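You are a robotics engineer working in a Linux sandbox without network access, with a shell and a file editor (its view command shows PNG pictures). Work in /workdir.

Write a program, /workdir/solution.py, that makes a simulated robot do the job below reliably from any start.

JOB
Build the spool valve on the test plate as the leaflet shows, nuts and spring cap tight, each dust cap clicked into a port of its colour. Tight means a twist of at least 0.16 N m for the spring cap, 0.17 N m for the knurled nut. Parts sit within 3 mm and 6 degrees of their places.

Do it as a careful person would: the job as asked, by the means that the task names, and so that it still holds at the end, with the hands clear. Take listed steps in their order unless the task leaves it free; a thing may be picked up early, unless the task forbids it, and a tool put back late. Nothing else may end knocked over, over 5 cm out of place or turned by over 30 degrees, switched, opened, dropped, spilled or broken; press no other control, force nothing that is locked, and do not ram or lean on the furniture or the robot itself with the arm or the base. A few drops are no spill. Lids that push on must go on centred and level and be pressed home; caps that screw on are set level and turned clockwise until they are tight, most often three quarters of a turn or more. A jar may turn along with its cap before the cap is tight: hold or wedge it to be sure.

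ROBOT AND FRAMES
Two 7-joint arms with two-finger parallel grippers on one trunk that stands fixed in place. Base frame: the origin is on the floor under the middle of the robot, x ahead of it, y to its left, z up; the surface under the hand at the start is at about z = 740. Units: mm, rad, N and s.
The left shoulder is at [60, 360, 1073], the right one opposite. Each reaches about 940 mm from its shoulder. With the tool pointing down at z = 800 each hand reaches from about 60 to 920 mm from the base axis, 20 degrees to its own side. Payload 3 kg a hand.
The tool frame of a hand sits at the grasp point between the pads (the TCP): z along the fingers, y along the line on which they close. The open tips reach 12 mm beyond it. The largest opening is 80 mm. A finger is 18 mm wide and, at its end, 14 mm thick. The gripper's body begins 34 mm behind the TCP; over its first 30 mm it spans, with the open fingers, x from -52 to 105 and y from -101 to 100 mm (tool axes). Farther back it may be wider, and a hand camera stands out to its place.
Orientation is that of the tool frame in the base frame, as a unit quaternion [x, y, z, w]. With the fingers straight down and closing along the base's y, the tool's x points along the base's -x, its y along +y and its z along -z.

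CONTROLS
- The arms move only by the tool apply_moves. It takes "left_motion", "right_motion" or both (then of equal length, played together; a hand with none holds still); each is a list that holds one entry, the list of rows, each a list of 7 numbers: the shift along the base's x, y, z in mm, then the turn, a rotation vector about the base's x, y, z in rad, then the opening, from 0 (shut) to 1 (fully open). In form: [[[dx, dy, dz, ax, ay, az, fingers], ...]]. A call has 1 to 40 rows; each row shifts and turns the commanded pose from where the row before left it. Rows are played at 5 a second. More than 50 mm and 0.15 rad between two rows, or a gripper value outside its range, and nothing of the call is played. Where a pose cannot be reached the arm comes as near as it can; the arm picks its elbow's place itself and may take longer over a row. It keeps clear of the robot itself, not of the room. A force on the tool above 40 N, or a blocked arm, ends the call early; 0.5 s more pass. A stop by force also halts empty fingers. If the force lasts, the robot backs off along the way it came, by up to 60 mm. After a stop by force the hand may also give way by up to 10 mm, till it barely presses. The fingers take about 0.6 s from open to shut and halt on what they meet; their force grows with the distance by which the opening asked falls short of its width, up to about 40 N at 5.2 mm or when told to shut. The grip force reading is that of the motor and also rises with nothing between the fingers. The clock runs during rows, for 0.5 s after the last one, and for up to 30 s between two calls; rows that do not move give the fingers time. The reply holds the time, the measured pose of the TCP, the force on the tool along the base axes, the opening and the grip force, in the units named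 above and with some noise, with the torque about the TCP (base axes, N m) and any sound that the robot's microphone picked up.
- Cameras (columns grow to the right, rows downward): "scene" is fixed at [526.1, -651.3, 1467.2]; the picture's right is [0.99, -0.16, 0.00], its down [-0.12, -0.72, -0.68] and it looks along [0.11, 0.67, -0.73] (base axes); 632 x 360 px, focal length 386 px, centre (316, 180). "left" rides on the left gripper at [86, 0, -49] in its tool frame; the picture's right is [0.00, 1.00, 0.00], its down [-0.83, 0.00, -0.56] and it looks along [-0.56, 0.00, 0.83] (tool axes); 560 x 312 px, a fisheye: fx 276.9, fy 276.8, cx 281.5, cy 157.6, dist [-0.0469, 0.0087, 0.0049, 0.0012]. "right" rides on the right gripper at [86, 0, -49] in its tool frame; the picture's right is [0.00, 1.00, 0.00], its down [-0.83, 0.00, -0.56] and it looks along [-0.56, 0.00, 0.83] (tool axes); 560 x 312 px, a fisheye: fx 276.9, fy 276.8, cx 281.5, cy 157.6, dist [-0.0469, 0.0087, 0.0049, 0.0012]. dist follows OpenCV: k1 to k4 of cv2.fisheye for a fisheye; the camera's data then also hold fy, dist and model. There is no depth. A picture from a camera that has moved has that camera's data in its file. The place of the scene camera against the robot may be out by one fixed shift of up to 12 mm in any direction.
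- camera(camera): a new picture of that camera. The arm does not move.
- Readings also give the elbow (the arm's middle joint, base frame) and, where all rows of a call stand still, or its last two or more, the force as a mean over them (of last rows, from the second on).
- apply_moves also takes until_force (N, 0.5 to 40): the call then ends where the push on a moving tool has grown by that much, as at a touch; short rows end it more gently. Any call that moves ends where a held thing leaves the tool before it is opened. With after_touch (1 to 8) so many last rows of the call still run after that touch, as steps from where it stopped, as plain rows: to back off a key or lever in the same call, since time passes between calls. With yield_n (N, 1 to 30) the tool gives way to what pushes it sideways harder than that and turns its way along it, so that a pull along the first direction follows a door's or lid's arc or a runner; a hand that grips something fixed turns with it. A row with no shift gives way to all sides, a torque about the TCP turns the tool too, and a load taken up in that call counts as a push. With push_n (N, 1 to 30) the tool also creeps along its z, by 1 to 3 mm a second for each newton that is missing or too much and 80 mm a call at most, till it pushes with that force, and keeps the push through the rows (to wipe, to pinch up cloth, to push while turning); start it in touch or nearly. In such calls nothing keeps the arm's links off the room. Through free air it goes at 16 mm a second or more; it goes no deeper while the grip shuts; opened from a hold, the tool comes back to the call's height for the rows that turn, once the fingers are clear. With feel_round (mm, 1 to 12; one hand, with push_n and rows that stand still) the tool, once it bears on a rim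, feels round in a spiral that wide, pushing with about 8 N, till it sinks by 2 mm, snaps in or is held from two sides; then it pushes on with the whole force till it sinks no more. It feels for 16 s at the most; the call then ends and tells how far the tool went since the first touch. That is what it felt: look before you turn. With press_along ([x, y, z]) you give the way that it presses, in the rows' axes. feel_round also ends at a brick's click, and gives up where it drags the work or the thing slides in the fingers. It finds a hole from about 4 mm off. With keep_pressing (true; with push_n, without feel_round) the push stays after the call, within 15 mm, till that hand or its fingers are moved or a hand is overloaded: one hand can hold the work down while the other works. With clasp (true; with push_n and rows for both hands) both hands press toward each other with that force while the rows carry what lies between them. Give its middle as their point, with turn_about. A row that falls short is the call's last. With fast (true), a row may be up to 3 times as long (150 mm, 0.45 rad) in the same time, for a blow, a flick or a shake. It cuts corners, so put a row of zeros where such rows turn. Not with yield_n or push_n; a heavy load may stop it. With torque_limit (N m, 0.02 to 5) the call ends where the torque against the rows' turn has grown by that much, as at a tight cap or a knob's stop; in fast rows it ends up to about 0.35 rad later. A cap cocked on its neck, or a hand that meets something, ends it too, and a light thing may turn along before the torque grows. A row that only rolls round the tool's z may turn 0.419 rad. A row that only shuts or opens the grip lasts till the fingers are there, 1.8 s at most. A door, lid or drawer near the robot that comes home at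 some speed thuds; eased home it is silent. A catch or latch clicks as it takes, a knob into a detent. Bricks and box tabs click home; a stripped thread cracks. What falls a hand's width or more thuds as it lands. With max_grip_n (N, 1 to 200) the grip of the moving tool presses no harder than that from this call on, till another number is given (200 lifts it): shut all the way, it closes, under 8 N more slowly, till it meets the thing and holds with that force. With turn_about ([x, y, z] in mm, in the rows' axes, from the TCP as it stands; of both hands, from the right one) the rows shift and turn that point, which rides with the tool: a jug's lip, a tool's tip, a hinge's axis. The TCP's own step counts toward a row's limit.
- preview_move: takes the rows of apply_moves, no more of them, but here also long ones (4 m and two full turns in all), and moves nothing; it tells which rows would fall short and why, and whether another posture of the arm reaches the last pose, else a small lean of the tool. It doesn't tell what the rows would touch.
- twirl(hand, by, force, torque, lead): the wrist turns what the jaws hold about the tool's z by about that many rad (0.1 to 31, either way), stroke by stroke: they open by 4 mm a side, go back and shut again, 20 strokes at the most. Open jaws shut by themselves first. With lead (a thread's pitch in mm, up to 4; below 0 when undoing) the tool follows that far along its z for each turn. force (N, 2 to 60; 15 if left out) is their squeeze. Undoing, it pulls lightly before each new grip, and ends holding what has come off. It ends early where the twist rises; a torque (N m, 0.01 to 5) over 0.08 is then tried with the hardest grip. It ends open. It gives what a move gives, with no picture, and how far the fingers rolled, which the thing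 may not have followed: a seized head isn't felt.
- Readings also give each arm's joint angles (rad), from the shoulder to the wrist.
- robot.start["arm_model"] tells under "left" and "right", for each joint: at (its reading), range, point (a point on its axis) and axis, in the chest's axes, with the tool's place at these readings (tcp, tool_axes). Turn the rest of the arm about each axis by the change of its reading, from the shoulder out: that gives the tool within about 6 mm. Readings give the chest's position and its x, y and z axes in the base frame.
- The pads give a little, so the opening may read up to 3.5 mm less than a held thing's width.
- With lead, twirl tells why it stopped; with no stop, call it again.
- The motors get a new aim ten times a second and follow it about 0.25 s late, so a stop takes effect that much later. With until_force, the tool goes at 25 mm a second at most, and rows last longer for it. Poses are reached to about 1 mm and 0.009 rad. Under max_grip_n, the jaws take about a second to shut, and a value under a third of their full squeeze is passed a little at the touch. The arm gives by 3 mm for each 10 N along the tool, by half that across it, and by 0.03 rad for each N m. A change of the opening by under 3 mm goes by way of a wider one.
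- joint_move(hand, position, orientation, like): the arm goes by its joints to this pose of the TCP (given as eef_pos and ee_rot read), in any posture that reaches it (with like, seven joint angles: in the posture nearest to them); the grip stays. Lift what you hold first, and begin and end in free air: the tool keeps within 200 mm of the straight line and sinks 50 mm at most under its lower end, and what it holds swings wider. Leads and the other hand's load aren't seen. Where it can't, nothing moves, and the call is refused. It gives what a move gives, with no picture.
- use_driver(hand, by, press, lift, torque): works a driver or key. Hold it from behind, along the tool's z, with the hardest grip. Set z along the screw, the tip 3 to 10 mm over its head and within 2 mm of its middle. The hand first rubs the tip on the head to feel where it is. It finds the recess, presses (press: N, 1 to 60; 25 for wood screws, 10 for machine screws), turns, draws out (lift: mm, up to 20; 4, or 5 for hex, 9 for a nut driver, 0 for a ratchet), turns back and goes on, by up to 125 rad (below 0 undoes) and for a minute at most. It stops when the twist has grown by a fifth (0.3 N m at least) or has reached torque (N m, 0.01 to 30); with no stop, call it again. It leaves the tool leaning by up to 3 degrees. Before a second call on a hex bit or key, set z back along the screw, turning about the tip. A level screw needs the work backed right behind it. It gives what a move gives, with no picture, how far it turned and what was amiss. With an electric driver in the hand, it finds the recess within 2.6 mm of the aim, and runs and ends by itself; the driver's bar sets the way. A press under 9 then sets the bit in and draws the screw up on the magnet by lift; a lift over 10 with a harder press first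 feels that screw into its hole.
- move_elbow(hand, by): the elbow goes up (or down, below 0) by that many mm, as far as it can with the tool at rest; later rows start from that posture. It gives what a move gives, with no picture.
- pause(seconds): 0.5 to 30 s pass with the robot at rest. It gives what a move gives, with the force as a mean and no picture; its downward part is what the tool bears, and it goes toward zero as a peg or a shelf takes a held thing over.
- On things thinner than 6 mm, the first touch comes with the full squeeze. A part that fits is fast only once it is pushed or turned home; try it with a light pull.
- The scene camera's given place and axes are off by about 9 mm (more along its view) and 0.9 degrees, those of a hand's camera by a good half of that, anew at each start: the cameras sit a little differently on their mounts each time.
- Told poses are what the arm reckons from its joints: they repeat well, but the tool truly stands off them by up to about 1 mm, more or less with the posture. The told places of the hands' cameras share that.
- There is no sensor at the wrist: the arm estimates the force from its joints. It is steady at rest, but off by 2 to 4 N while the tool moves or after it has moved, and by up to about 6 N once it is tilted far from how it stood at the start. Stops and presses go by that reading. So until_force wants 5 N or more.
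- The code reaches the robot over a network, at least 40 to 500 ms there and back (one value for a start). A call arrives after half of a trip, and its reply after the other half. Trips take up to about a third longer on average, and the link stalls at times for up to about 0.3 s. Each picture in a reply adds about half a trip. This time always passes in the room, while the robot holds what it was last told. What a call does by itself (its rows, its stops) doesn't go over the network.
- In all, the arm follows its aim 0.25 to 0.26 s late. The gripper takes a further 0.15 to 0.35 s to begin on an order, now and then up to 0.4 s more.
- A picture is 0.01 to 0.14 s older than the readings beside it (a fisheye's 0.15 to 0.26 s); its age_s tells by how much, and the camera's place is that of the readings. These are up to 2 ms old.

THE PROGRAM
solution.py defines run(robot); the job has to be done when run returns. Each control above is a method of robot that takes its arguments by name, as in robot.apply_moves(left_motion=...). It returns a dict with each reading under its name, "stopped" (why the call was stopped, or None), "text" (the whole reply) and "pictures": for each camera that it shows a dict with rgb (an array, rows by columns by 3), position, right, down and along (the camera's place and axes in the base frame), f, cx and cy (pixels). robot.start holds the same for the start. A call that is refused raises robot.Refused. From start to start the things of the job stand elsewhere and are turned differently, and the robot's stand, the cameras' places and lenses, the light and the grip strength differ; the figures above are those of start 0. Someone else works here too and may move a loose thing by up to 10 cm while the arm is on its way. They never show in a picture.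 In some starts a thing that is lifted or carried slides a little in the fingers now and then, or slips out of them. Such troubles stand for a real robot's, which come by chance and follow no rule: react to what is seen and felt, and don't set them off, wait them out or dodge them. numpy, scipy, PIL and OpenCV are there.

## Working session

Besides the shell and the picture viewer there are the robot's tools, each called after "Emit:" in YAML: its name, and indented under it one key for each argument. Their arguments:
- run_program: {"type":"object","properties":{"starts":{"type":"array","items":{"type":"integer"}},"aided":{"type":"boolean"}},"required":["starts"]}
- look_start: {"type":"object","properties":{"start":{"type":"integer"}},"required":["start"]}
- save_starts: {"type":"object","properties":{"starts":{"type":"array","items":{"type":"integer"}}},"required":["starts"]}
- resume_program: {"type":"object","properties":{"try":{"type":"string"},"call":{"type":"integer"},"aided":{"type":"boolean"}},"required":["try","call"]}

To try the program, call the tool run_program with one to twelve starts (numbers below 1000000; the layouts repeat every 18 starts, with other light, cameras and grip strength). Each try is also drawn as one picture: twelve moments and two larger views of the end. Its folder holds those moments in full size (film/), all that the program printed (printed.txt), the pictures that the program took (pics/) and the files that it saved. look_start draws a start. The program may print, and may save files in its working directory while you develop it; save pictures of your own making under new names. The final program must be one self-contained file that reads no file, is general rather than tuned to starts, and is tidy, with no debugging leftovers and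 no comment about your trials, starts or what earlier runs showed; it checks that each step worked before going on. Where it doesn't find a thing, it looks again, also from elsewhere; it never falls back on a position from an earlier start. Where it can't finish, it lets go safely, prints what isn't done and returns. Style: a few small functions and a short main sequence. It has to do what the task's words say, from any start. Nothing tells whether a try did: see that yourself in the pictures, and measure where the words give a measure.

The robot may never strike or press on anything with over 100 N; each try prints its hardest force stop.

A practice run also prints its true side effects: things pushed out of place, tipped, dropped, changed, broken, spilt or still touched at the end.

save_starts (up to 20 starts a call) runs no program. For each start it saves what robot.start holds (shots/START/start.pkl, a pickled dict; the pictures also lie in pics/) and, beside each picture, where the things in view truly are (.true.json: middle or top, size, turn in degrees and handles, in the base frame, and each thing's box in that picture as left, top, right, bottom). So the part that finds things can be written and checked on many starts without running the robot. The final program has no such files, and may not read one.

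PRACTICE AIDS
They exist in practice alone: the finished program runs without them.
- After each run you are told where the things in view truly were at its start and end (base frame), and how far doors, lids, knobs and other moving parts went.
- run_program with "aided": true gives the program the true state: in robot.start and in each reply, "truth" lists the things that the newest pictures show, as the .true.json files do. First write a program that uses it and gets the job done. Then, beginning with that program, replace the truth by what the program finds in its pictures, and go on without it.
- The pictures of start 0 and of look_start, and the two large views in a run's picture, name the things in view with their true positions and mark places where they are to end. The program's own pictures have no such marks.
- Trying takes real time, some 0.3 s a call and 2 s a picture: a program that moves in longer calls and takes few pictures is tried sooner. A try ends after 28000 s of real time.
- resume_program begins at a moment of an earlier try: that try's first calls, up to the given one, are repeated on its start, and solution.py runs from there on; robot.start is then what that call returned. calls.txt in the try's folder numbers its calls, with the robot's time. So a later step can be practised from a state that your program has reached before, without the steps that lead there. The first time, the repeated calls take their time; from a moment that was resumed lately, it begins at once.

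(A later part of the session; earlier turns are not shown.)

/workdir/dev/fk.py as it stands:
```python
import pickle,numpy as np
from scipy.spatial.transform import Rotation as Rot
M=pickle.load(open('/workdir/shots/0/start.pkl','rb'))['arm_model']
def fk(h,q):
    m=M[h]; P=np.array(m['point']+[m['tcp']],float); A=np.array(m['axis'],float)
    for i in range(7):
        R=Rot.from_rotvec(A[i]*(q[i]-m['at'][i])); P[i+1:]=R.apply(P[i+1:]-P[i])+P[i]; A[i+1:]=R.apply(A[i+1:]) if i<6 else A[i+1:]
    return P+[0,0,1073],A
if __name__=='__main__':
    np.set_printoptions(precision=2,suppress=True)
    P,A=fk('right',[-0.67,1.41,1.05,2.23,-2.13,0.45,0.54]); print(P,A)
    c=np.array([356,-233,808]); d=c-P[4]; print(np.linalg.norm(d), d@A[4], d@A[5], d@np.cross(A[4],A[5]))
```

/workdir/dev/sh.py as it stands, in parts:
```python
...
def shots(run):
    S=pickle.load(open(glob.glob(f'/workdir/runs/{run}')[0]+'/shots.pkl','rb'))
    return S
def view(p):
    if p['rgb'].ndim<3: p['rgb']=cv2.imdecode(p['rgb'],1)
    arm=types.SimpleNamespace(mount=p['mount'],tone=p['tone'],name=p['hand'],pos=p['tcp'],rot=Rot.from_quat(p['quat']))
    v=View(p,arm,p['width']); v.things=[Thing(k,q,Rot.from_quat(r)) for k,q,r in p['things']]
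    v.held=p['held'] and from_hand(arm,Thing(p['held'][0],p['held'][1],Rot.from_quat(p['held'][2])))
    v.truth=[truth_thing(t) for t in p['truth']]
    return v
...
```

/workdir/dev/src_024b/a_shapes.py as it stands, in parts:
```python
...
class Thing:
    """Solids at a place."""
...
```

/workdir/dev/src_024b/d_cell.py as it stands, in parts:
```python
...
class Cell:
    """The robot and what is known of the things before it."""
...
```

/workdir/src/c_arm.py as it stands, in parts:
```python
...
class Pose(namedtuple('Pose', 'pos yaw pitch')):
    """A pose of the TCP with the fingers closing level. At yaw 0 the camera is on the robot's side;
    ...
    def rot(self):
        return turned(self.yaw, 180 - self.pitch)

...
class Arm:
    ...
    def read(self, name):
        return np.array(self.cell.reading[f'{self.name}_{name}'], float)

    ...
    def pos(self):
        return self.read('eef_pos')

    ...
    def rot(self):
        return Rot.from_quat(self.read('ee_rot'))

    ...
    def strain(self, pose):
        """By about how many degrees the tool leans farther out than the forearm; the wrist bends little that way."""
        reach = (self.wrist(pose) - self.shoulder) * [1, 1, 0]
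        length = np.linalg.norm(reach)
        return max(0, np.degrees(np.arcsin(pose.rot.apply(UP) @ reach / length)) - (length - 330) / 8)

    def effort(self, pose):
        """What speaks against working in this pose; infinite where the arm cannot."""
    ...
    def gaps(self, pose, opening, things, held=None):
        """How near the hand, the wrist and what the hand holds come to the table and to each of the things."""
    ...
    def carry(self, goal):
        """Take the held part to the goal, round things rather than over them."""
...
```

```bash
cd /workdir; grep -h LADDER runs/030_start*/log.txt | cut -c1-220; grep -c -i -E "leant|out of reach|crack" runs/030_start*/log.txt; grep -n -E "TROUBLE|limit" runs/030_start11[56]/log.txt | cut -c1-330
```

```text
625s/901/130 #308 LADDER knurled nut [42.0, (30.7, 41.0)]
859s/1189/133 #397 LADDER knurled nut [-147.0, (31.3, -147.0)]
1535s/1796/194 #741 LADDER spring cap [46.0, (8.9, 46.0), (9.2, 46.0), (11.8, 46.0), (15.8, 45.0)]
463s/686/74 #211 LADDER knurled nut [-133.0, (31.7, -133.0)]
716s/977/77 #299 LADDER knurled nut [-56.0, (31.4, -56.0)]
1152s/1394/92 #507 LADDER spring cap [-97.0, (6.8, -98.0), (9.3, -98.0), (12.9, -98.0), (16.0, -98.0)]
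901s/1165/136 #409 LADDER knurled nut [77.0, (25.0, 77.0)]
1177s/1364/139 #499 LADDER knurled nut [154.0, (25.8, 153.0)]
1601s/1693/153 #705 LADDER spring cap [39.0, (7.2, 39.0), (12.6, 39.0), (12.8, 39.0), (16.7, 39.0)]
716s/978/136 #334 LADDER knurled nut [71.0, (31.3, 71.0)]
967s/1254/139 #431 LADDER knurled nut [112.0, (31.0, 112.0)]
1379s/1595/152 #633 LADDER spring cap [5.0, (7.0, 5.0), (9.8, 5.0), (12.3, 5.0), (16.4, 5.0)]
585s/874/98 #267 LADDER knurled nut [-101.0, (26.8, -101.0)]
825s/1178/102 #353 LADDER knurled nut [-52.0, (26.7, -52.0)]
1208s/1509/115 #566 LADDER spring cap [-83.0, (8.1, -83.0), (8.3, -83.0), (12.0, -83.0), (15.9, -83.0)]
569s/797/80 #267 LADDER knurled nut [57.0, (24.8, 56.0)]
872s/1159/84 #367 LADDER knurled nut [126.0, (26.7, 126.0)]
1299s/1527/102 #583 LADDER spring cap [-130.0, (8.3, -130.0), (8.6, -130.0), (12.8, -130.0), (17.5, -130.0)]
484s/729/78 #221 LADDER knurled nut [-89.0, (30.7, -89.0)]
744s/1037/81 #312 LADDER knurled nut [151.0, (30.9, 151.0)]
1494s/1708/177 #715 LADDER spring cap [0.0, (8.4, 0.0), (8.9, 0.0), (12.3, 0.0), (16.0, 0.0)]
530s/790/80 #245 LADDER knurled nut [175.0, (23.2, 175.0)]
766s/1072/84 #333 LADDER knurled nut [20.0, (22.8, 20.0)]
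1159s/1440/99 #553 LADDER spring cap [41.0, (7.1, 40.0), (11.7, 40.0), (13.8, 40.0), (18.1, 40.0)]
runs/030_start105/log.txt:0
runs/030_start112/log.txt:0
runs/030_start113/log.txt:0
runs/030_start114/log.txt:0
runs/030_start115/log.txt:0
runs/030_start116/log.txt:0
runs/030_start117/log.txt:0
runs/030_start122/log.txt:0
runs/030_start115/log.txt:80:567s/852/98 #249   >  {'torque_limit': 0.18} r [ 700.9 -138.3  791.7] F [-1.0, -1.7, -0.7] T -0.06 w 23.80 ['stopped in row 11 (right hand): the torque grew by the amount asked']
runs/030_start115/log.txt:95:810s/1157/102 #338   >  {'torque_limit': 0.18} r [701.1 -23.3 791.9] F [0.4, -0.8, -1.3] T -0.05 w 24.20 ['stopped in row 3 (right hand): the torque grew by the amount asked']
runs/030_start115/log.txt:192:1292s/1575/125 #627   >  {} r [ 581.8 -194.7  776.3] F [0.9, -4.5, 2.0] T -0.02 w 18.70 ['stopped in row 24 (right hand): the force on the tool passed its limit at 59 N (the readings are from after the stop)']
runs/030_start115/log.txt:193:1292s/1575/125 #627 TROUBLE the right arm did not get to [630. -55. 806.]: stopped in row 24 (right hand): the force on the tool passed its limit at 59 N (the readings are from after the stop); the commanded pose is now the measured one
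runs/030_start116/log.txt:79:371s/568/80 #213   >  {} l [700.2 113.1 792.8] F [-1.7, 0.0, 1.7] T 0.08 w 31.90 ['stopped in row 4 (left hand): the force on the tool passed its limit at 40 N (the readings are from after the stop)']
runs/030_start116/log.txt:80:551s/772/80 #252   >  {'torque_limit': 0.18} l [701.5 112.4 793.1] F [-0.3, -1.2, 0.6] T -0.03 w 23.80 ['stopped in row 4 (left hand): the torque grew by the amount asked']
runs/030_start116/log.txt:95:825s/1091/84 #344   >  {'torque_limit': 0.18} l [701.8 228.1 792.7] F [-4.2, 1.5, 1.1] T 0.26 w 24.30 []
runs/030_start116/log.txt:96:852s/1128/84 #352   >  {'torque_limit': 0.18} l [701.5 228.2 793.3] F [-3.9, 0.4, 0.8] T 0.10 w 23.80 ['stopped in row 2 (left hand): the torque grew by the amount asked']
runs/030_start116/log.txt:201:1410s/1607/111 #653   >  {} r [629.6 195.6 779.2] F [-1.2, -0.3, -0.1] T 0.13 w 28.40 ['stopped in row 2 (right hand): the force on the tool passed its limit at 40 N (the readings are from after the stop)']
runs/030_start116/log.txt:202:1410s/1607/111 #653 TROUBLE the right arm did not get to [630. 195. 793.]: stopped in row 2 (right hand): the force on the tool passed its limit at 40 N (the readings are from after the stop); the commanded pose is now the measured one
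```

```bash
cd /workdir && sed -n 178,215p runs/030_start115/log.txt | cut -c1-260; echo; sed -n 68,82p runs/030_start116/log.txt | cut -c1-260; echo; sed -n 188,222p runs/030_start116/log.txt | cut -c1-260
```

```text
1246s/1539/119 #594 [58] hold red [630.66  -5.75 778.58] yaw -140.1 tilt 0.2 err [-0.32 -0.71 -0.42] tilt 0 yaw 160.0 slide -0.50 held [ 0.1  -0.23 25.12] edges 0.52 colour 0.54
1246s/1539/119 #594 mark plate [-0.61 -0.    0.  ] -0.09 0.64
1252s/1543/119 #599   >  {'until_force': 8} r [630.7  -5.1 781.9] F [0.1, -0.2, 4.5] T 0.18 w 18.60 []
1252s/1543/119 #599 foot 0.24
1254s/1544/119 #600   >  {'until_force': 20} r [630.7  -5.2 780.6] F [-5.6, -5.1, 15.9] T 0.15 w 18.60 ['heard: snap']
1260s/1550/119 #606    sighting red [-0.25 -0.11  0.89] edges 0.54 colour 0.87
1260s/1550/119 #606 [59] placed red [630.35  -5.43 755.77] yaw 0.0 tilt 0.0 err [-0.65 -0.43 -0.23] tilt 0 yaw 160.0
1260s/1553/122 #606 STEP yellow [ 704.05 -477.74  740.  ] up True right y38 p-15 > y120 p-15 at [630.38 -55.43 755.77] cost 1.9
1268s/1556/122 #609   > joint_move {'hand': 'right', 'position': [704.0464128590982, -477.74328804710444, 990.0], 'orientation': [-0.31868950611756475, 0.9388290109679593, -0.041956269435271074, -0.12359918410143651], 'like': [-0.12336490980629848, 0.460025323
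1270s/1559/122 #612    sighting yellow [-0.25  0.12  0.  ] edges 0.60 colour 0.98
1270s/1559/122 #612 [60] above yellow [ 703.8  -477.63  739.54] yaw -23.8 tilt 0.0 err [-0.2  -0.63 -0.46] tilt 0 yaw 82.0
1278s/1564/122 #620 [61] close yellow [ 703.83 -477.43  739.48] yaw -23.8 tilt 0.0 err [-0.17 -0.43 -0.52] tilt 0 yaw 82.0
1283s/1566/122 #625 shut [-6.92  0.12 26.22] 18.7 38.9
1284s/1567/122 #626   >  {'until_force': 15} r [ 703.8 -477.4  775.3] F [0.4, -0.7, -0.1] T -0.31 w 18.70 []
1292s/1575/125 #627   >  {} r [ 581.8 -194.7  776.3] F [0.9, -4.5, 2.0] T -0.02 w 18.70 ['stopped in row 24 (right hand): the force on the tool passed its limit at 59 N (the readings are from after the stop)']
1292s/1575/125 #627 TROUBLE the right arm did not get to [630. -55. 806.]: stopped in row 24 (right hand): the force on the tool passed its limit at 59 N (the readings are from after the stop); the commanded pose is now the measured one
1296s/1579/125 #632   >  {'until_force': 15} r [ 581.7 -194.   785.3] F [0.1, -0.6, 0.9] T -0.15 w 18.70 []
1301s/1586/129 #633   >  {'until_force': 15} r [ 581.4 -194.3  794.2] F [0.5, 0.4, 0.0] T -0.20 w 18.70 []
1311s/1594/130 #638   >  {'until_force': 6} r [490.7 -80.9 766.6] F [-0.5, 0.5, 1.4] T 0.04 w 18.70 ['stopped in row 10 (right hand): FORCE']
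1315s/1611/142 #642 STEP yellow [490.31  69.49 739.77] up True left y-98 p25 > y-60 p25 at [630.38 -55.43 755.77] cost 2.3
1331s/1617/142 #644   > joint_move {'hand': 'right', 'position': [400.0, -390.0, 1060.0], 'orientation': [0.0, 1.0, 0.0, 6.123233995736766e-17], 'like': [-0.08800737352774077, -0.6020576869166053, 0.0, 2.709433427390974, 0.0, 1.0, -0.0880073735277407]} r [ 400
1337s/1620/142 #647   > joint_move {'hand': 'left', 'position': [490.30961640290303, 69.49197348231368, 990.0], 'orientation': [-0.734018202035545, -0.6437166865934351, 0.16272791767404748, -0.14270855367196267], 'like': [0.4322208772146923, -0.162228102576478
1339s/1624/143 #650    sighting yellow [-0.41 -0.31  0.  ] edges 0.65 colour 0.84
1339s/1624/143 #650 [64] above yellow [489.9   69.18 739.78] yaw 0.0 tilt 0.0 err [-1.1  -0.82 -0.22] tilt 0 yaw -80.0
1346s/1628/143 #656 [65] close yellow [490.16  69.46 740.41] yaw 0.0 tilt 0.0 err [-0.84 -0.54  0.41] tilt 0 yaw -80.0
1350s/1630/143 #660 shut [11.67 -0.23 24.89] 18.6 38.7
1351s/1631/143 #661   >  {'until_force': 15} l [490.4  69.7 777.1] F [-0.7, -0.4, -0.1] T -0.06 w 18.60 []
1357s/1639/144 #664 [66] hold yellow [629.07 -56.3  779.5 ] yaw 37.4 tilt 0.3 err [-0.98 -1.28  0.5 ] tilt 0 yaw -43.0 slide -0.00 held [11.67 -0.96 24.89] edges 0.63 colour 0.78
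1357s/1639/144 #664 mark plate [ 0.06 -0.12  0.  ] 0.00 0.51
1364s/1643/144 #669   >  {'until_force': 8} l [631.2 -55.  785.2] F [0.5, -1.1, 2.1] T -0.01 w 18.60 ['stopped in row 9 (left hand): FORCE']
1364s/1643/144 #669 foot 0.71
1365s/1645/144 #670   >  {'until_force': 20} l [631.  -55.4 783.9] F [1.4, -3.1, 11.3] T 0.19 w 18.60 ['heard: snap']
1371s/1650/144 #676    sighting yellow [ 0.18 -0.07  0.52] edges 0.69 colour 0.58
1371s/1650/144 #676 [67] placed yellow [630.38 -55.43 755.77] yaw 0.0 tilt 0.0 err [-0.62 -0.43 -0.23] tilt 0 yaw -43.0
1371s/1653/147 #676 STEP yellow [490.39 -80.51 739.77] up True right y90 p15 > y60 p15 at [ 630.4  -105.43  755.77] cost 1.8
1379s/1656/147 #678   > joint_move {'hand': 'left', 'position': [400.0, 390.0, 1060.0], 'orientation': [0.0, 1.0, 0.0, 6.123233995736766e-17], 'like': [-0.08800737352774077, -0.6020576869166053, 0.0, 2.709433427390974, 0.0, 1.0, -0.0880073735277407]} l [ 399.7
1383s/1659/147 #681   > joint_move {'hand': 'right', 'position': [490.3908901814409, -80.50800449959443, 990.0], 'orientation': [-0.7010573846499778, 0.7010573846499779, 0.09229595564125734, 0.09229595564125735], 'like': [0.4833763924763939, -0.163391458941825
1386s/1662/147 #684    sighting yellow [ 0.65 -0.5   0.  ] edges 0.60 colour 0.76

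325s/518/78 #181 STEP nut [491.55  20.28 740.53] up True left y-82 p0 > y-80 p0 at [701.41 112.6  775.53] cost 0.9
331s/524/78 #184   > joint_move {'hand': 'left', 'position': [491.55193824371906, 20.282767765321807, 990.0], 'orientation': [-0.659345815100069, -0.7518398074789773, 4.03732870996751e-17, -4.603691068503459e-17], 'like': [0.6668865376857962, 0.027945642125111
334s/529/78 #187    sighting nut [ 2.   -0.35  0.  ] edges 0.51 colour 0.79
334s/529/78 #187 [31] above nut [493.55  19.93 741.02] yaw 0.1 tilt 0.0 err [1.55 0.93 1.02] tilt 0 yaw 73.0
343s/538/78 #195 [32] close nut [493.3   19.86 741.09] yaw 0.1 tilt 0.0 err [1.3  0.86 1.09] tilt 0 yaw 73.0
349s/542/78 #200 shut [-0.66  1.1  17.42] 23.9 43.6
350s/543/78 #201   >  {'until_force': 15} l [492.3  19.8 767.4] F [0.2, 0.3, -1.2] T -0.16 w 23.90 []
357s/554/80 #204 [33] hold nut [702.32  80.43 800.18] yaw 2.5 tilt 0.2 err [1.35 0.43 1.18] tilt 0 yaw 75.0 slide 0.00 held [-0.66  0.64 17.42] edges 0.65 colour 0.71
357s/554/80 #204 mark plate [-0.68 -0.19  0.  ] 0.11 0.55
360s/558/80 #206   >  {'until_force': 8} l [701.4 113.2 801.3] F [0.6, 0.9, 1.6] T 0.13 w 23.90 ['stopped in row 6 (left hand): FORCE']
360s/558/80 #206 foot 1.39
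371s/568/80 #213   >  {} l [700.2 113.1 792.8] F [-1.7, 0.0, 1.7] T 0.08 w 31.90 ['stopped in row 4 (left hand): the force on the tool passed its limit at 40 N (the readings are from after the stop)']
551s/772/80 #252   >  {'torque_limit': 0.18} l [701.5 112.4 793.1] F [-0.3, -1.2, 0.6] T -0.03 w 23.80 ['stopped in row 4 (left hand): the torque grew by the amount asked']
569s/797/80 #267 LADDER knurled nut [57.0, (24.8, 56.0)]
573s/801/80 #271    sighting nut [-0.41  0.09  0.98] edges 0.71 colour 0.40

1360s/1574/110 #620   > joint_move {'hand': 'left', 'position': [400.0, 390.0, 1060.0], 'orientation': [0.0, 1.0, 0.0, 6.123233995736766e-17], 'like': [-0.08800737352774077, -0.6020576869166053, 0.0, 2.709433427390974, 0.0, 1.0, -0.0880073735277407]} l [ 399.8
1365s/1577/110 #623   > joint_move {'hand': 'right', 'position': [544.8350584940418, -185.53437293877778, 990.0], 'orientation': [-0.6437166865934351, 0.734018202035545, 0.14270855367196267, 0.16272791767404748], 'like': [0.1832381894115683, -0.177342826109353
1368s/1580/110 #626    sighting yellow [-1.01  0.22  0.  ] edges 0.62 colour 0.92
1368s/1580/110 #626 [63] above yellow [ 543.82 -185.31  740.58] yaw 145.6 tilt 0.0 err [-1.18  0.69  0.58] tilt 0 yaw -71.0
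1378s/1585/110 #634 [64] close yellow [ 543.84 -185.08  740.43] yaw 145.6 tilt 0.0 err [-1.16  0.92  0.43] tilt 0 yaw -71.0
1383s/1588/110 #639 shut [12.    0.34 25.16] 18.5 44.3
1384s/1589/110 #640   >  {'until_force': 15} r [ 543.7 -185.5  777. ] F [-1.2, -1.9, -0.3] T -0.07 w 18.50 []
1394s/1597/111 #643 [65] hold yellow [630.33 196.09 779.63] yaw 93.7 tilt 0.6 err [-1.63  0.99 -0.37] tilt 1 yaw -122.0 slide 0.00 held [12.    0.6  25.16] edges 0.57 colour 0.61
1394s/1597/111 #643 mark plate [-0.31  0.42  0.  ] 0.09 0.60
1401s/1602/111 #648   >  {'until_force': 8} r [630.2 195.8 785.2] F [-3.0, -2.0, 3.1] T 0.13 w 18.50 ['stopped in row 9 (right hand): FORCE']
1401s/1602/111 #648 foot -0.25
1403s/1603/111 #649   >  {'until_force': 20} r [630.1 195.7 784.8] F [-2.1, -2.5, 10.5] T 0.12 w 18.50 []
1405s/1604/111 #650   >  {'until_force': 30} r [630.  195.5 783.8] F [-6.7, -8.2, 20.5] T 0.10 w 18.40 ['heard: snap']
1410s/1607/111 #653   >  {} r [629.6 195.6 779.2] F [-1.2, -0.3, -0.1] T 0.13 w 28.40 ['stopped in row 2 (right hand): the force on the tool passed its limit at 40 N (the readings are from after the stop)']
1410s/1607/111 #653 TROUBLE the right arm did not get to [630. 195. 793.]: stopped in row 2 (right hand): the force on the tool passed its limit at 40 N (the readings are from after the stop); the commanded pose is now the measured one
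1418s/1613/111 #659   > joint_move {'hand': 'right', 'position': [400.0, -390.0, 1060.0], 'orientation': [0.0, 1.0, 0.0, 6.123233995736766e-17], 'like': [-0.08800737352774077, -0.6020576869166053, 0.0, 2.709433427390974, 0.0, 1.0, -0.0880073735277407]} r [ 399
1456s/1641/112 #688   > joint_move {'hand': 'left', 'position': [400.0, 390.0, 1060.0], 'orientation': [0.0, 1.0, 0.0, 6.123233995736766e-17], 'like': [-0.08800737352774077, -0.6020576869166053, 0.0, 2.709433427390974, 0.0, 1.0, -0.0880073735277407]} l [ 399.8
1460s/1644/112 #690   > joint_move {'hand': 'right', 'position': [400.0, -390.0, 1060.0], 'orientation': [0.0, 1.0, 0.0, 6.123233995736766e-17], 'like': [-0.08800737352774077, -0.6020576869166053, 0.0, 2.709433427390974, 0.0, 1.0, -0.0880073735277407]} r [ 400
1462s/1646/113 #691 [77] found green [700.18 -69.33 740.  ] yaw 46.7 tilt 0.0 err [0.18 0.67 0.  ] tilt 0 yaw 71.0 1.04 True False
1462s/1648/115 #691 [77] found yellow [837.59 -27.04 740.  ] yaw -31.3 tilt 0.0 err [0.59 0.96 0.  ] tilt 0 yaw -18.0 1.01 True False
1500s/1676/116 #719   > joint_move {'hand': 'left', 'position': [400.0, 390.0, 1060.0], 'orientation': [0.0, 1.0, 0.0, 6.123233995736766e-17], 'like': [-0.08800737352774077, -0.6020576869166053, 0.0, 2.709433427390974, 0.0, 1.0, -0.0880073735277407]} l [ 399.8
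1505s/1678/116 #721   > joint_move {'hand': 'right', 'position': [400.0, -390.0, 1060.0], 'orientation': [0.0, 1.0, 0.0, 6.123233995736766e-17], 'like': [-0.08800737352774077, -0.6020576869166053, 0.0, 2.709433427390974, 0.0, 1.0, -0.0880073735277407]} r [ 400
1506s/1681/118 #722 [87] found green [700.48 -69.21 740.  ] yaw -15.6 tilt 0.0 err [0.48 0.79 0.  ] tilt 0 yaw 71.0 1.04 True False
1506s/1683/120 #722 [87] found yellow [837.88 -27.23 740.  ] yaw -106.8 tilt 0.0 err [0.88 0.77 0.  ] tilt 0 yaw -18.0 1.02 True False
1515s/1688/122 #723   > joint_move {'hand': 'left', 'position': [612.1344922841398, 177.03583702302183, 990.0], 'orientation': [-0.37408703982221353, 0.9273935985529842, 2.2906224796039114e-17, 5.678648010088287e-17], 'like': [0.3199879921302565, 0.12624249432
1524s/1694/122 #728   > joint_move {'hand': 'left', 'position': [616.4398147742824, 217.56135006648495, 990.0], 'orientation': [0.46996619861359196, 0.8826844125511053, -2.8777130041979235e-17, 5.4048832024398643e-17], 'like': [0.2506009316947424, 0.1041861761
1533s/1700/122 #733   > joint_move {'hand': 'left', 'position': [707.0602803916906, 229.12587756591282, 990.0], 'orientation': [0.9782639387028139, 0.2073636087496001, -5.990139006268418e-17, 1.2697358985742092e-17], 'like': [0.19956725892892524, 0.36412997210
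1536s/1702/122 #736    sighting yellow [ 0.01  0.06 -0.9 ] edges 0.61 colour 0.88
1536s/1702/122 #736 INPLACE yellow [632.74 195.61 756.59]
1545s/1712/126 #739   > joint_move {'hand': 'left', 'position': [632.7422485620024, 195.6144284291773, 990.0], 'orientation': [-0.49572243068690514, -0.858616436401261, 0.06526309611002584, -0.11303899832181555], 'like': [0.21283962016038466, 0.056237369528796
1548s/1715/126 #742    sighting yellow [-0.25  0.19  0.  ] edges 0.62 colour 0.88
1548s/1715/126 #742 [91] above yellow [632.49 195.8  757.08] yaw 0.1 tilt 0.0 err [1.49 0.8  1.08] tilt 0 yaw -122.0
1557s/1722/126 #750 [92] close yellow [632.29 195.69 757.1 ] yaw 0.1 tilt 0.0 err [1.29 0.69 1.1 ] tilt 0 yaw -122.0
1563s/1725/126 #755   >  {} l [632.2 195.2 784.6] F [-1.3, -1.7, 1.4] T 0.09 w 18.50 ['heard: pop']
1563s/1725/126 #755 shut [ 7.38  0.38 26.49] 18.5 44.1
```

```bash
cd /workdir && sed -n '/^62[0-9] /p' runs/030_start115/joints.txt | cut -c1-260; echo;  sed -n '/^2\(09\|1[0-6]\) /p' runs/030_start116/joints.txt | cut -c1-260; echo; sed -n '/^6\(4[5-9]\|5[0-5]\) /p' runs/030_start116/joints.txt | cut -c1-260
```

```text
621 apply_moves l [ 400.  390. 1060.] y-0 p-0 el [ -64.  350. 1375.] q [-0.08 -0.65 -0.    2.71 -0.    1.08 -0.09] r [ 704. -479.  766.] y38 p-15 el [ 353. -367. 1217.] q [ 0.04  0.86 -0.21  1.58 -0.04  0.9  -0.74]
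622 apply_moves l [ 400.  390. 1060.] y-0 p-0 el [ -64.  350. 1375.] q [-0.08 -0.65 -0.    2.71 -0.    1.08 -0.09] r [ 704. -476.  766.] y38 p-15 el [ 353. -366. 1218.] q [ 0.04  0.86 -0.21  1.58 -0.04  0.9  -0.74]
623 apply_moves l [ 400.  390. 1060.] y-0 p-0 el [ -64.  350. 1375.] q [-0.08 -0.65 -0.01  2.71 -0.    1.08 -0.09] r [ 703. -477.  766.] y37 p-15 el [ 353. -368. 1218.] q [ 0.03  0.86 -0.2   1.58 -0.03  0.91 -0.75]
624 apply_moves l [ 400.  390. 1060.] y-0 p-0 el [ -64.  350. 1375.] q [-0.08 -0.65 -0.    2.71 -0.    1.08 -0.09] r [ 704. -478.  766.] y38 p-15 el [ 352. -367. 1218.] q [ 0.03  0.86 -0.2   1.58 -0.03  0.89 -0.75]
625 apply_moves l [ 400.  390. 1060.] y-0 p-0 el [ -64.  350. 1375.] q [-0.08 -0.65 -0.    2.71 -0.    1.08 -0.09] r [ 704. -478.  767.] y38 p-15 el [ 352. -367. 1218.] q [ 0.03  0.86 -0.2   1.58 -0.04  0.89 -0.75]
626 apply_moves l [ 400.  390. 1060.] y-0 p-0 el [ -64.  350. 1375.] q [-0.08 -0.65 -0.    2.71 -0.    1.08 -0.09] r [ 704. -477.  775.] y38 p-15 el [ 350. -367. 1224.] q [ 0.03  0.84 -0.2   1.59 -0.04  0.9  -0.75]
627 apply_moves l [ 400.  390. 1060.] y-0 p-0 el [ -64.  350. 1375.] q [-0.08 -0.65 -0.    2.71 -0.    1.08 -0.09] r [ 582. -195.  776.] y100 p-17 el [ 278. -268. 1299.] q [ 0.43  0.55 -0.08  2.14 -0.5   0.55 -0.96]
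628 pause l [ 400.  390. 1060.] y-0 p-0 el [ -64.  350. 1375.] q [-0.08 -0.65 -0.01  2.71 -0.    1.08 -0.09] r [ 582. -195.  776.] y101 p-17 el [ 278. -270. 1299.] q [ 0.42  0.55 -0.07  2.14 -0.49  0.55 -0.97]

209 pause l [702. 113. 801.] y-113 p-0 el [ 329.  276. 1238.] q [ 0.27  0.79  0.11  1.62 -0.12  0.74 -1.53] r [ 400. -390. 1060.] y0 p-0 el [ -64. -351. 1375.] q [-0.08 -0.64 -0.01  2.71 -0.    1.08 -0.09]
210 apply_moves l [702. 113. 801.] y-113 p-0 el [ 329.  276. 1238.] q [ 0.27  0.79  0.11  1.62 -0.12  0.74 -1.53] r [ 400. -390. 1060.] y0 p-0 el [ -64. -351. 1375.] q [-0.08 -0.64 -0.01  2.71 -0.    1.08 -0.09]
211 apply_moves l [702. 112. 793.] y-67 p0 el [ 324.  254. 1233.] q [ 0.39  0.8  -0.02  1.62  0.03  0.73 -0.82] r [ 400. -390. 1060.] y0 p-0 el [ -64. -351. 1375.] q [-0.08 -0.64 -0.01  2.71 -0.    1.08 -0.09]
212 apply_moves l [702. 112. 793.] y-67 p-0 el [ 323.  253. 1234.] q [ 0.4   0.8  -0.03  1.62  0.03  0.72 -0.81] r [ 400. -390. 1060.] y0 p-0 el [ -64. -351. 1375.] q [-0.08 -0.64 -0.01  2.71 -0.    1.08 -0.09]
213 apply_moves l [700. 113. 793.] y-112 p-0 el [ 331.  274. 1233.] q [ 0.28  0.8   0.1   1.62 -0.11  0.73 -1.52] r [ 400. -390. 1060.] y0 p-0 el [ -63. -351. 1375.] q [-0.08 -0.64 -0.01  2.71 -0.    1.08 -0.09]
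214 apply_moves l [702. 112. 794.] y-67 p-0 el [ 323.  252. 1234.] q [ 0.4   0.8  -0.04  1.62  0.04  0.73 -0.81] r [ 400. -390. 1060.] y0 p-0 el [ -64. -351. 1375.] q [-0.08 -0.64 -0.01  2.71 -0.    1.08 -0.09]
215 apply_moves l [702. 112. 792.] y-67 p-0 el [ 323.  252. 1233.] q [ 0.4   0.8  -0.04  1.62  0.03  0.72 -0.83] r [ 400. -390. 1060.] y0 p-0 el [ -64. -351. 1375.] q [-0.08 -0.64 -0.01  2.71 -0.    1.08 -0.09]
216 apply_moves l [703. 112. 793.] y-67 p0 el [ 324.  253. 1233.] q [ 0.4   0.8  -0.03  1.62  0.04  0.72 -0.82] r [ 400. -390. 1060.] y0 p-0 el [ -64. -351. 1375.] q [-0.08 -0.64 -0.01  2.71 -0.    1.08 -0.09]

645 apply_moves l [ 400.  390. 1060.] y-0 p-0 el [ -63.  350. 1375.] q [-0.08 -0.64 -0.    2.71 -0.    1.08 -0.09] r [630. 196. 799.] y30 p25 el [ 197.  -71. 1140.] q [ 1.29  1.16 -0.66  1.34  0.87  0.48 -0.15]
646 apply_moves l [ 400.  390. 1060.] y-0 p-0 el [ -64.  350. 1375.] q [-0.08 -0.64 -0.01  2.71 -0.    1.08 -0.09] r [630. 196. 800.] y30 p25 el [ 197.  -71. 1141.] q [ 1.28  1.15 -0.65  1.35  0.87  0.47 -0.17]
647 apply_moves l [ 400.  390. 1060.] y-0 p-0 el [ -63.  350. 1375.] q [-0.08 -0.64 -0.    2.71 -0.    1.08 -0.09] r [629. 196. 798.] y30 p25 el [ 196.  -71. 1140.] q [ 1.29  1.16 -0.66  1.34  0.87  0.47 -0.15]
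648 apply_moves l [ 400.  390. 1060.] y-0 p-0 el [ -63.  350. 1375.] q [-0.08 -0.64 -0.    2.71 -0.    1.08 -0.09] r [630. 196. 785.] y30 p25 el [ 200.  -71. 1131.] q [ 1.27  1.18 -0.64  1.32  0.87  0.46 -0.15]
649 apply_moves l [ 400.  390. 1060.] y-0 p-0 el [ -63.  350. 1375.] q [-0.08 -0.64 -0.    2.71 -0.    1.08 -0.09] r [630. 196. 785.] y30 p25 el [ 200.  -71. 1131.] q [ 1.27  1.18 -0.64  1.32  0.87  0.45 -0.16]
650 apply_moves l [ 400.  389. 1060.] y-0 p-0 el [ -63.  350. 1375.] q [-0.08 -0.64 -0.    2.71 -0.    1.08 -0.09] r [630. 196. 784.] y30 p25 el [ 200.  -71. 1130.] q [ 1.27  1.19 -0.64  1.32  0.87  0.45 -0.15]
651 apply_moves l [ 400.  390. 1060.] y-0 p-0 el [ -63.  350. 1375.] q [-0.08 -0.64 -0.    2.71 -0.    1.08 -0.09] r [630. 196. 784.] y30 p25 el [ 200.  -71. 1131.] q [ 1.27  1.18 -0.64  1.33  0.86  0.45 -0.15]
652 pause l [ 400.  390. 1060.] y-0 p-0 el [ -63.  350. 1375.] q [-0.08 -0.64 -0.    2.71 -0.    1.08 -0.09] r [630. 195. 784.] y30 p25 el [ 200.  -71. 1131.] q [ 1.27  1.18 -0.64  1.33  0.86  0.45 -0.15]
653 apply_moves l [ 400.  390. 1060.] y-0 p-0 el [ -64.  350. 1375.] q [-0.08 -0.64 -0.    2.71 -0.    1.08 -0.09] r [630. 196. 779.] y30 p25 el [ 202.  -71. 1129.] q [ 1.26  1.19 -0.62  1.32  0.87  0.45 -0.15]
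654 pause l [ 400.  390. 1060.] y-0 p-0 el [ -64.  350. 1375.] q [-0.08 -0.64 -0.    2.71 -0.    1.08 -0.09] r [630. 196. 779.] y30 p25 el [ 202.  -71. 1129.] q [ 1.26  1.19 -0.62  1.32  0.87  0.44 -0.16]
```

```bash
cd /workdir && sed -n '/^\(59[7-9]\|60[0-5]\) /p' runs/030_start115/joints.txt | cut -c100-260; cat dev/sh.py; ls runs/030_start115 runs/030_start115/film; grep -n "^62[5-8]" runs/030_start115/calls.txt | cut -c1-1500
```

```text
    1.08 -0.09] r [630.  -6. 796.] y90 p-0 el [ 312. -243. 1245.] q [ 0.38  0.77  0.2   1.69 -0.21  0.71 -0.88]
    1.08 -0.09] r [630.  -6. 795.] y90 p0 el [ 312. -243. 1245.] q [ 0.38  0.76  0.2   1.7  -0.21  0.69 -0.89]
    1.08 -0.09] r [631.  -5. 782.] y90 p0 el [ 316. -241. 1237.] q [ 0.38  0.79  0.19  1.69 -0.22  0.68 -0.88]
   1.08 -0.09] r [631.  -5. 781.] y90 p0 el [ 317. -240. 1236.] q [ 0.38  0.8   0.19  1.69 -0.22  0.68 -0.88]
    1.08 -0.09] r [631.  -5. 780.] y90 p0 el [ 317. -241. 1236.] q [ 0.38  0.8   0.19  1.69 -0.22  0.68 -0.88]
08 -0.09] r [631.  -5. 781.] y90 p0 el [ 317. -241. 1236.] q [ 0.38  0.8   0.19  1.69 -0.22  0.68 -0.88]
    1.08 -0.09] r [630.  -5. 781.] y90 p0 el [ 316. -241. 1236.] q [ 0.38  0.8   0.2   1.69 -0.22  0.68 -0.88]
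    1.08 -0.09] r [630.  -5. 843.] y90 p0 el [ 297. -252. 1269.] q [ 0.36  0.68  0.22  1.72 -0.2   0.77 -0.89]
08 -0.09] r [630.  -5. 842.] y90 p0 el [ 298. -252. 1269.] q [ 0.36  0.68  0.22  1.72 -0.2   0.77 -0.89]
import sys,glob,pickle
exec(open('/workdir/dev/off.py').read())
for f in ('c_arm',): exec(open(f'/workdir/src/{f}.py').read())
def shots(run):
    S=pickle.load(open(glob.glob(f'/workdir/runs/{run}')[0]+'/shots.pkl','rb'))
    return S
def view(p):
    if p['rgb'].ndim<3: p['rgb']=cv2.imdecode(p['rgb'],1)
    arm=types.SimpleNamespace(mount=p['mount'],tone=p['tone'],name=p['hand'],pos=p['tcp'],rot=Rot.from_quat(p['quat']))
    v=View(p,arm,p['width']); v.things=[Thing(k,q,Rot.from_quat(r)) for k,q,r in p['things']]
    v.held=p['held'] and from_hand(arm,Thing(p['held'][0],p['held'][1],Rot.from_quat(p['held'][2])))
    v.truth=[truth_thing(t) for t in p['truth']]
    return v
if __name__=='__main__':
    ims=[];L=[];run=None
    for a in sys.argv[1:]:
        if '_' in a: run=a; S=shots(a)
        elif a[0]!='-':
            v=view(S[int(a)]); ims.append(draw(v,(([v.held] if v.held else [])+v.things*('-t' in sys.argv)) if '-d' in sys.argv else [])); L.append(run+' '+a)
    mont(ims,'/workdir/dev/sh.png',3,L)
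runs/030_start115:
calls.txt
film
film.png
joints.txt
log.txt
pics
printed.txt
shots.pkl
solution.py

runs/030_start115/film:
00_0s.png
01_39s.png
02_78s.png
03_102s.png
04_196s.png
05_306s.png
06_450s.png
07_664s.png
08_922s.png
09_1086s.png
10_1270s.png
11_1467s.png
625:625 1283.0 s apply_moves
626:626 1284.2 s apply_moves
627:627 1292.1 s apply_moves
628:628 1293.2 s pause
```

```bash
cd /workdir && cat > dev/t6.py <<'EOF'
import sys; sys.argv=['x']
exec(open('/workdir/dev/sh.py').read().split("if __name__")[0])
for f in ('d_cell','e_plan'): exec(open(f'/workdir/src/{f}.py').read())
S=shots('030_start115'); v=view(S[62]); TH=v.things
for t in TH: print(t.kind,t.pos,round(t.yaw))
for t in v.truth: print('T',t.kind,t.pos)
cell=Cell(types.SimpleNamespace(start={})); cell.fixed=TH
arm=cell.arms[1]; start=Pose(np.array([703.8,-477.4,775.3]),37.5,-15)
cell.reading={'right_eef_pos':start.pos,'right_ee_rot':start.rot.as_quat()}
arm.held=Thing('yellow',[-6.92,.12,26.22],start.rot.inv()); arm.opening=0
arm.lift=lambda: True
def mv(*goals,step=48):
    rows=arm.rows(goals,step); p=start.pos.copy(); R=start.rot
    for k,r in enumerate(rows):
        p=p+r[:3]; R=Rot.from_rotvec(r[3:6])*R
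        x,y,z=R.as_matrix().T; P=Pose(p,np.degrees(np.arctan2(-y[0], y[1])), np.degrees(np.arctan2(-x[2], -z[2])))
        g=arm.gaps(P,19,TH,arm.held); j=g[1:].argmin()
        print(k+1,p,round(P.yaw),round(P.pitch),g[0].round(1),g[1+j].round(1),TH[j].kind)
arm.move=mv
arm.carry(Pose(np.array([630.,-55,806]),120,-15))
EOF
OMP_NUM_THREADS=1 python3 dev/t6.py; OMP_NUM_THREADS=1 python3 dev/sh.py -d -t 030_start115 62 63
```

```text
plate [700.39 -80.39 764.77] 0
walls [700.39 -80.39 764.77] 0
leaflet [896.93 -22.72 741.  ] -11
holder [ 610.76 -355.31  740.  ] 0
body [700.39 -80.39 764.77] 0
nut [ 700.42 -138.39  774.77] 0
nut [700.36 -22.39 774.77] 0
sleeve [700.39 -80.39 764.77] 0
spool [700.39 -80.39 764.77] 0
seat [700.39 -80.39 858.27] 0
spring [700.39 -80.39 869.77] 0
cap [700.39 -80.39 833.27] 0
red [630.35  -5.43 755.77] 0
green [ 796.49 -269.37  740.  ] -79
yellow [490.31  69.49 739.77] 0
T body [701. -80. 765.]
T spool [701. -80. 765.]
T seat [701.  -80.  858.5]
T spring [701. -80. 870.]
T cap [701.  -80.  833.5]
T nut [ 701. -138.  775.]
T nut [701. -22. 775.]
T red [631.  -5. 756.]
T yellow [ 582. -195.  750.]
T yellow [491.  70. 740.]
T green [ 797. -269.  740.]
T holder [ 611. -355.  740.]
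T leaflet [896.27 -20.59 741.  ]
1 [ 703.8  -477.4   776.12] 38 -15 10.0 40.0 plate
2 [ 697.5  -462.82  776.12] 41 -15 10.0 38.1 holder
3 [ 691.19 -448.25  776.12] 44 -15 10.0 31.4 holder
4 [ 684.89 -433.67  776.12] 47 -15 10.0 24.9 holder
5 [ 678.59 -419.09  776.12] 50 -15 10.0 18.5 holder
6 [ 672.28 -404.51  776.12] 53 -15 10.0 12.6 holder
7 [ 665.98 -389.94  789.12] 57 -15 23.0 19.7 holder
8 [ 659.67 -375.36  789.12] 60 -15 23.0 16.5 holder
9 [ 653.37 -360.78  802.12] 63 -15 36.0 19.3 holder
10 [ 647.07 -346.2   802.12] 66 -15 36.0 16.0 holder
11 [ 640.76 -331.63  802.12] 69 -15 36.0 15.0 holder
12 [ 634.46 -317.05  802.12] 72 -15 36.0 15.0 holder
13 [ 628.16 -302.47  802.12] 76 -15 36.0 15.0 holder
14 [ 621.85 -287.89  802.12] 79 -15 36.0 15.0 holder
15 [ 615.55 -273.32  802.12] 82 -15 36.0 15.0 holder
16 [ 609.24 -258.74  802.12] 85 -15 36.0 15.0 holder
17 [ 602.94 -244.16  802.12] 88 -15 36.0 15.9 holder
18 [ 596.64 -229.58  802.12] 91 -15 36.0 25.0 holder
19 [ 590.33 -215.01  789.12] 95 -15 23.0 23.9 plate
20 [ 584.03 -200.43  789.12] 98 -15 23.0 12.3 plate
21 [ 577.73 -185.85  789.12] 101 -15 23.0 10.9 plate
22 [ 571.42 -171.28  776.12] 104 -15 10.0 6.3 plate
23 [ 565.12 -156.7   776.12] 107 -15 10.0 12.2 plate
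24 [ 558.81 -142.12  776.12] 110 -15 10.0 18.2 plate
25 [ 552.51 -127.54  776.12] 114 -15 10.0 24.3 plate
26 [ 546.21 -112.97  776.12] 117 -15 10.0 30.6 plate
27 [539.9  -98.39 776.12] 120 -15 10.0 30.9 red
28 [554.92 -91.16 776.12] 120 -15 10.0 21.9 plate
29 [569.94 -83.93 789.12] 120 -15 23.0 16.5 plate
30 [584.95 -76.69 802.12] 120 -15 36.0 16.1 plate
31 [599.97 -69.46 802.12] 120 -15 36.0 10.2 plate
32 [614.98 -62.23 802.12] 120 -15 36.0 10.2 plate
33 [630.   -55.   802.12] 120 -15 36.0 10.2 plate
34 [630. -55. 806.] 120 -15 39.9 13.8 cap
```

View /workdir/dev/sh.png

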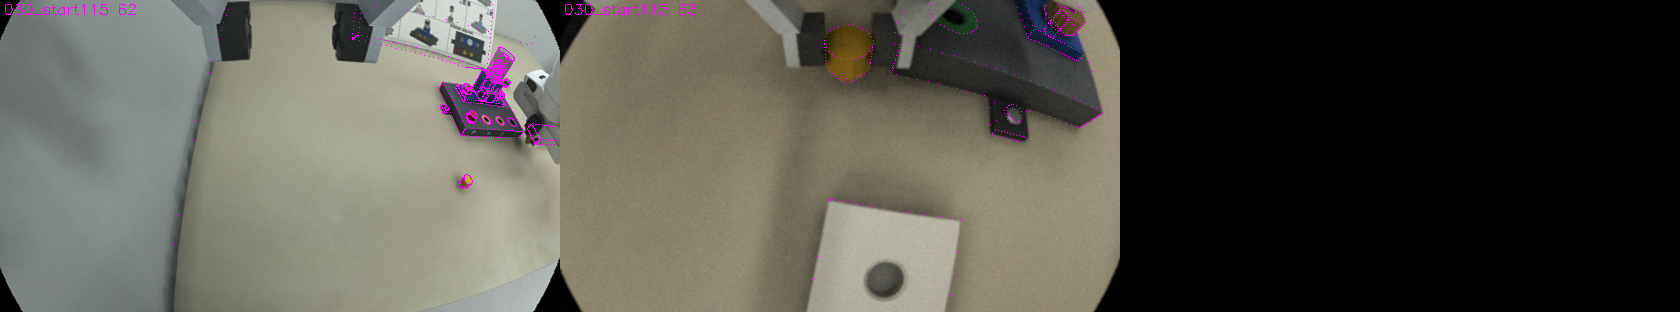

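```bash
cd /workdir && cat >> dev/t6.py <<'EOF'
print('tool axes at stop\n',Rot.from_quat(S[63]['quat']).as_matrix(), S[63]['tcp'])
exec(open('/workdir/dev/fk.py').read().split("if __name__")[0])
print(np.array(M['right']['range']))
for p,y in (([584,-200,789],98),([571,-171,776],104),([559,-142,776],110),([540,-98,776],120)):
    P=Pose(np.array(p,float),y,-15); print(p,y,'strain',arm.strain(P),'effort',arm.effort(P))
EOF
OMP_NUM_THREADS=1 python3 dev/t6.py | tail -18; python3 - <<'EOF'
import glob,re,numpy as np
for f in sorted(glob.glob('/workdir/runs/030_*/joints.txt')):
    Q=[[np.array(x.split(),float) for x in re.findall(r'q \[([^\]]*)\]',l)] for l in open(f)]
    Q=np.array(Q); print(f[-22:],*[f'{h} |q1|{np.abs(Q[:,k,0]).max():.2f} |q3|{np.abs(Q[:,k,2]).max():.2f} |q5|{np.abs(Q[:,k,4]).max():.2f} q6 {Q[:,k,5].min():.2f} q4 {Q[:,k,3].min():.2f}..{Q[:,k,3].max():.2f} |q7|{np.abs(Q[:,k,6]).max():.2f}' for k,h in enumerate('LR')])
EOF
```

```text
32 [614.98 -62.23 802.12] 120 -15 36.0 10.2 plate
33 [630.   -55.   802.12] 120 -15 36.0 10.2 plate
34 [630. -55. 806.] 120 -15 39.9 13.8 cap
tool axes at stop
 [[ 0.18 -0.98  0.05]
 [-0.94 -0.18 -0.28]
 [ 0.29 -0.   -0.96]] [ 581.8 -194.8  776.4]
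[[-2.86  2.86]
 [-1.73  1.73]
 [-2.86  2.86]
 [ 0.1   3.04]
 [-2.86  2.86]
 [-0.58  3.12]
 [-3.65  2.08]]
[584, -200, 789] 98 strain 0 effort 0.06916283066023024
[571, -171, 776] 104 strain 0 effort 0.08189671526987771
[559, -142, 776] 110 strain 0 effort 0.09624479827582169
[540, -98, 776] 120 strain 0 effort 0.1271601926678539
30_start105/joints.txt L |q1|0.85 |q3|0.28 |q5|0.27 q6 0.41 q4 1.01..2.71 |q7|2.43 R |q1|1.36 |q3|0.80 |q5|1.29 q6 -0.15 q4 0.89..2.71 |q7|2.48
30_start112/joints.txt L |q1|1.38 |q3|0.59 |q5|0.57 q6 0.23 q4 0.69..2.71 |q7|2.44 R |q1|0.74 |q3|0.44 |q5|0.63 q6 0.20 q4 0.93..2.71 |q7|2.44
30_start113/joints.txt L |q1|0.84 |q3|1.34 |q5|0.60 q6 0.24 q4 0.95..2.71 |q7|2.45 R |q1|0.96 |q3|1.16 |q5|1.02 q6 0.09 q4 0.88..2.71 |q7|2.45
30_start114/joints.txt L |q1|1.10 |q3|0.61 |q5|0.99 q6 0.32 q4 0.71..2.73 |q7|2.50 R |q1|1.25 |q3|1.52 |q5|0.61 q6 0.15 q4 0.89..2.79 |q7|2.44
30_start115/joints.txt L |q1|1.09 |q3|0.53 |q5|1.26 q6 0.36 q4 0.95..2.71 |q7|2.27 R |q1|1.14 |q3|1.55 |q5|0.84 q6 0.10 q4 1.12..2.71 |q7|1.92
30_start116/joints.txt L |q1|0.89 |q3|0.81 |q5|0.78 q6 0.16 q4 0.90..2.73 |q7|3.08 R |q1|1.40 |q3|0.83 |q5|1.35 q6 0.04 q4 0.96..2.74 |q7|2.31
30_start117/joints.txt L |q1|1.48 |q3|1.52 |q5|1.78 q6 0.26 q4 0.99..2.71 |q7|2.50 R |q1|0.76 |q3|0.50 |q5|0.55 q6 0.11 q4 0.96..2.97 |q7|2.42
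30_start122/joints.txt L |q1|0.87 |q3|0.36 |q5|0.28 q6 0.46 q4 0.94..2.71 |q7|1.57 R |q1|1.89 |q3|1.36 |q5|1.18 q6 0.14 q4 1.29..2.71 |q7|2.49
```

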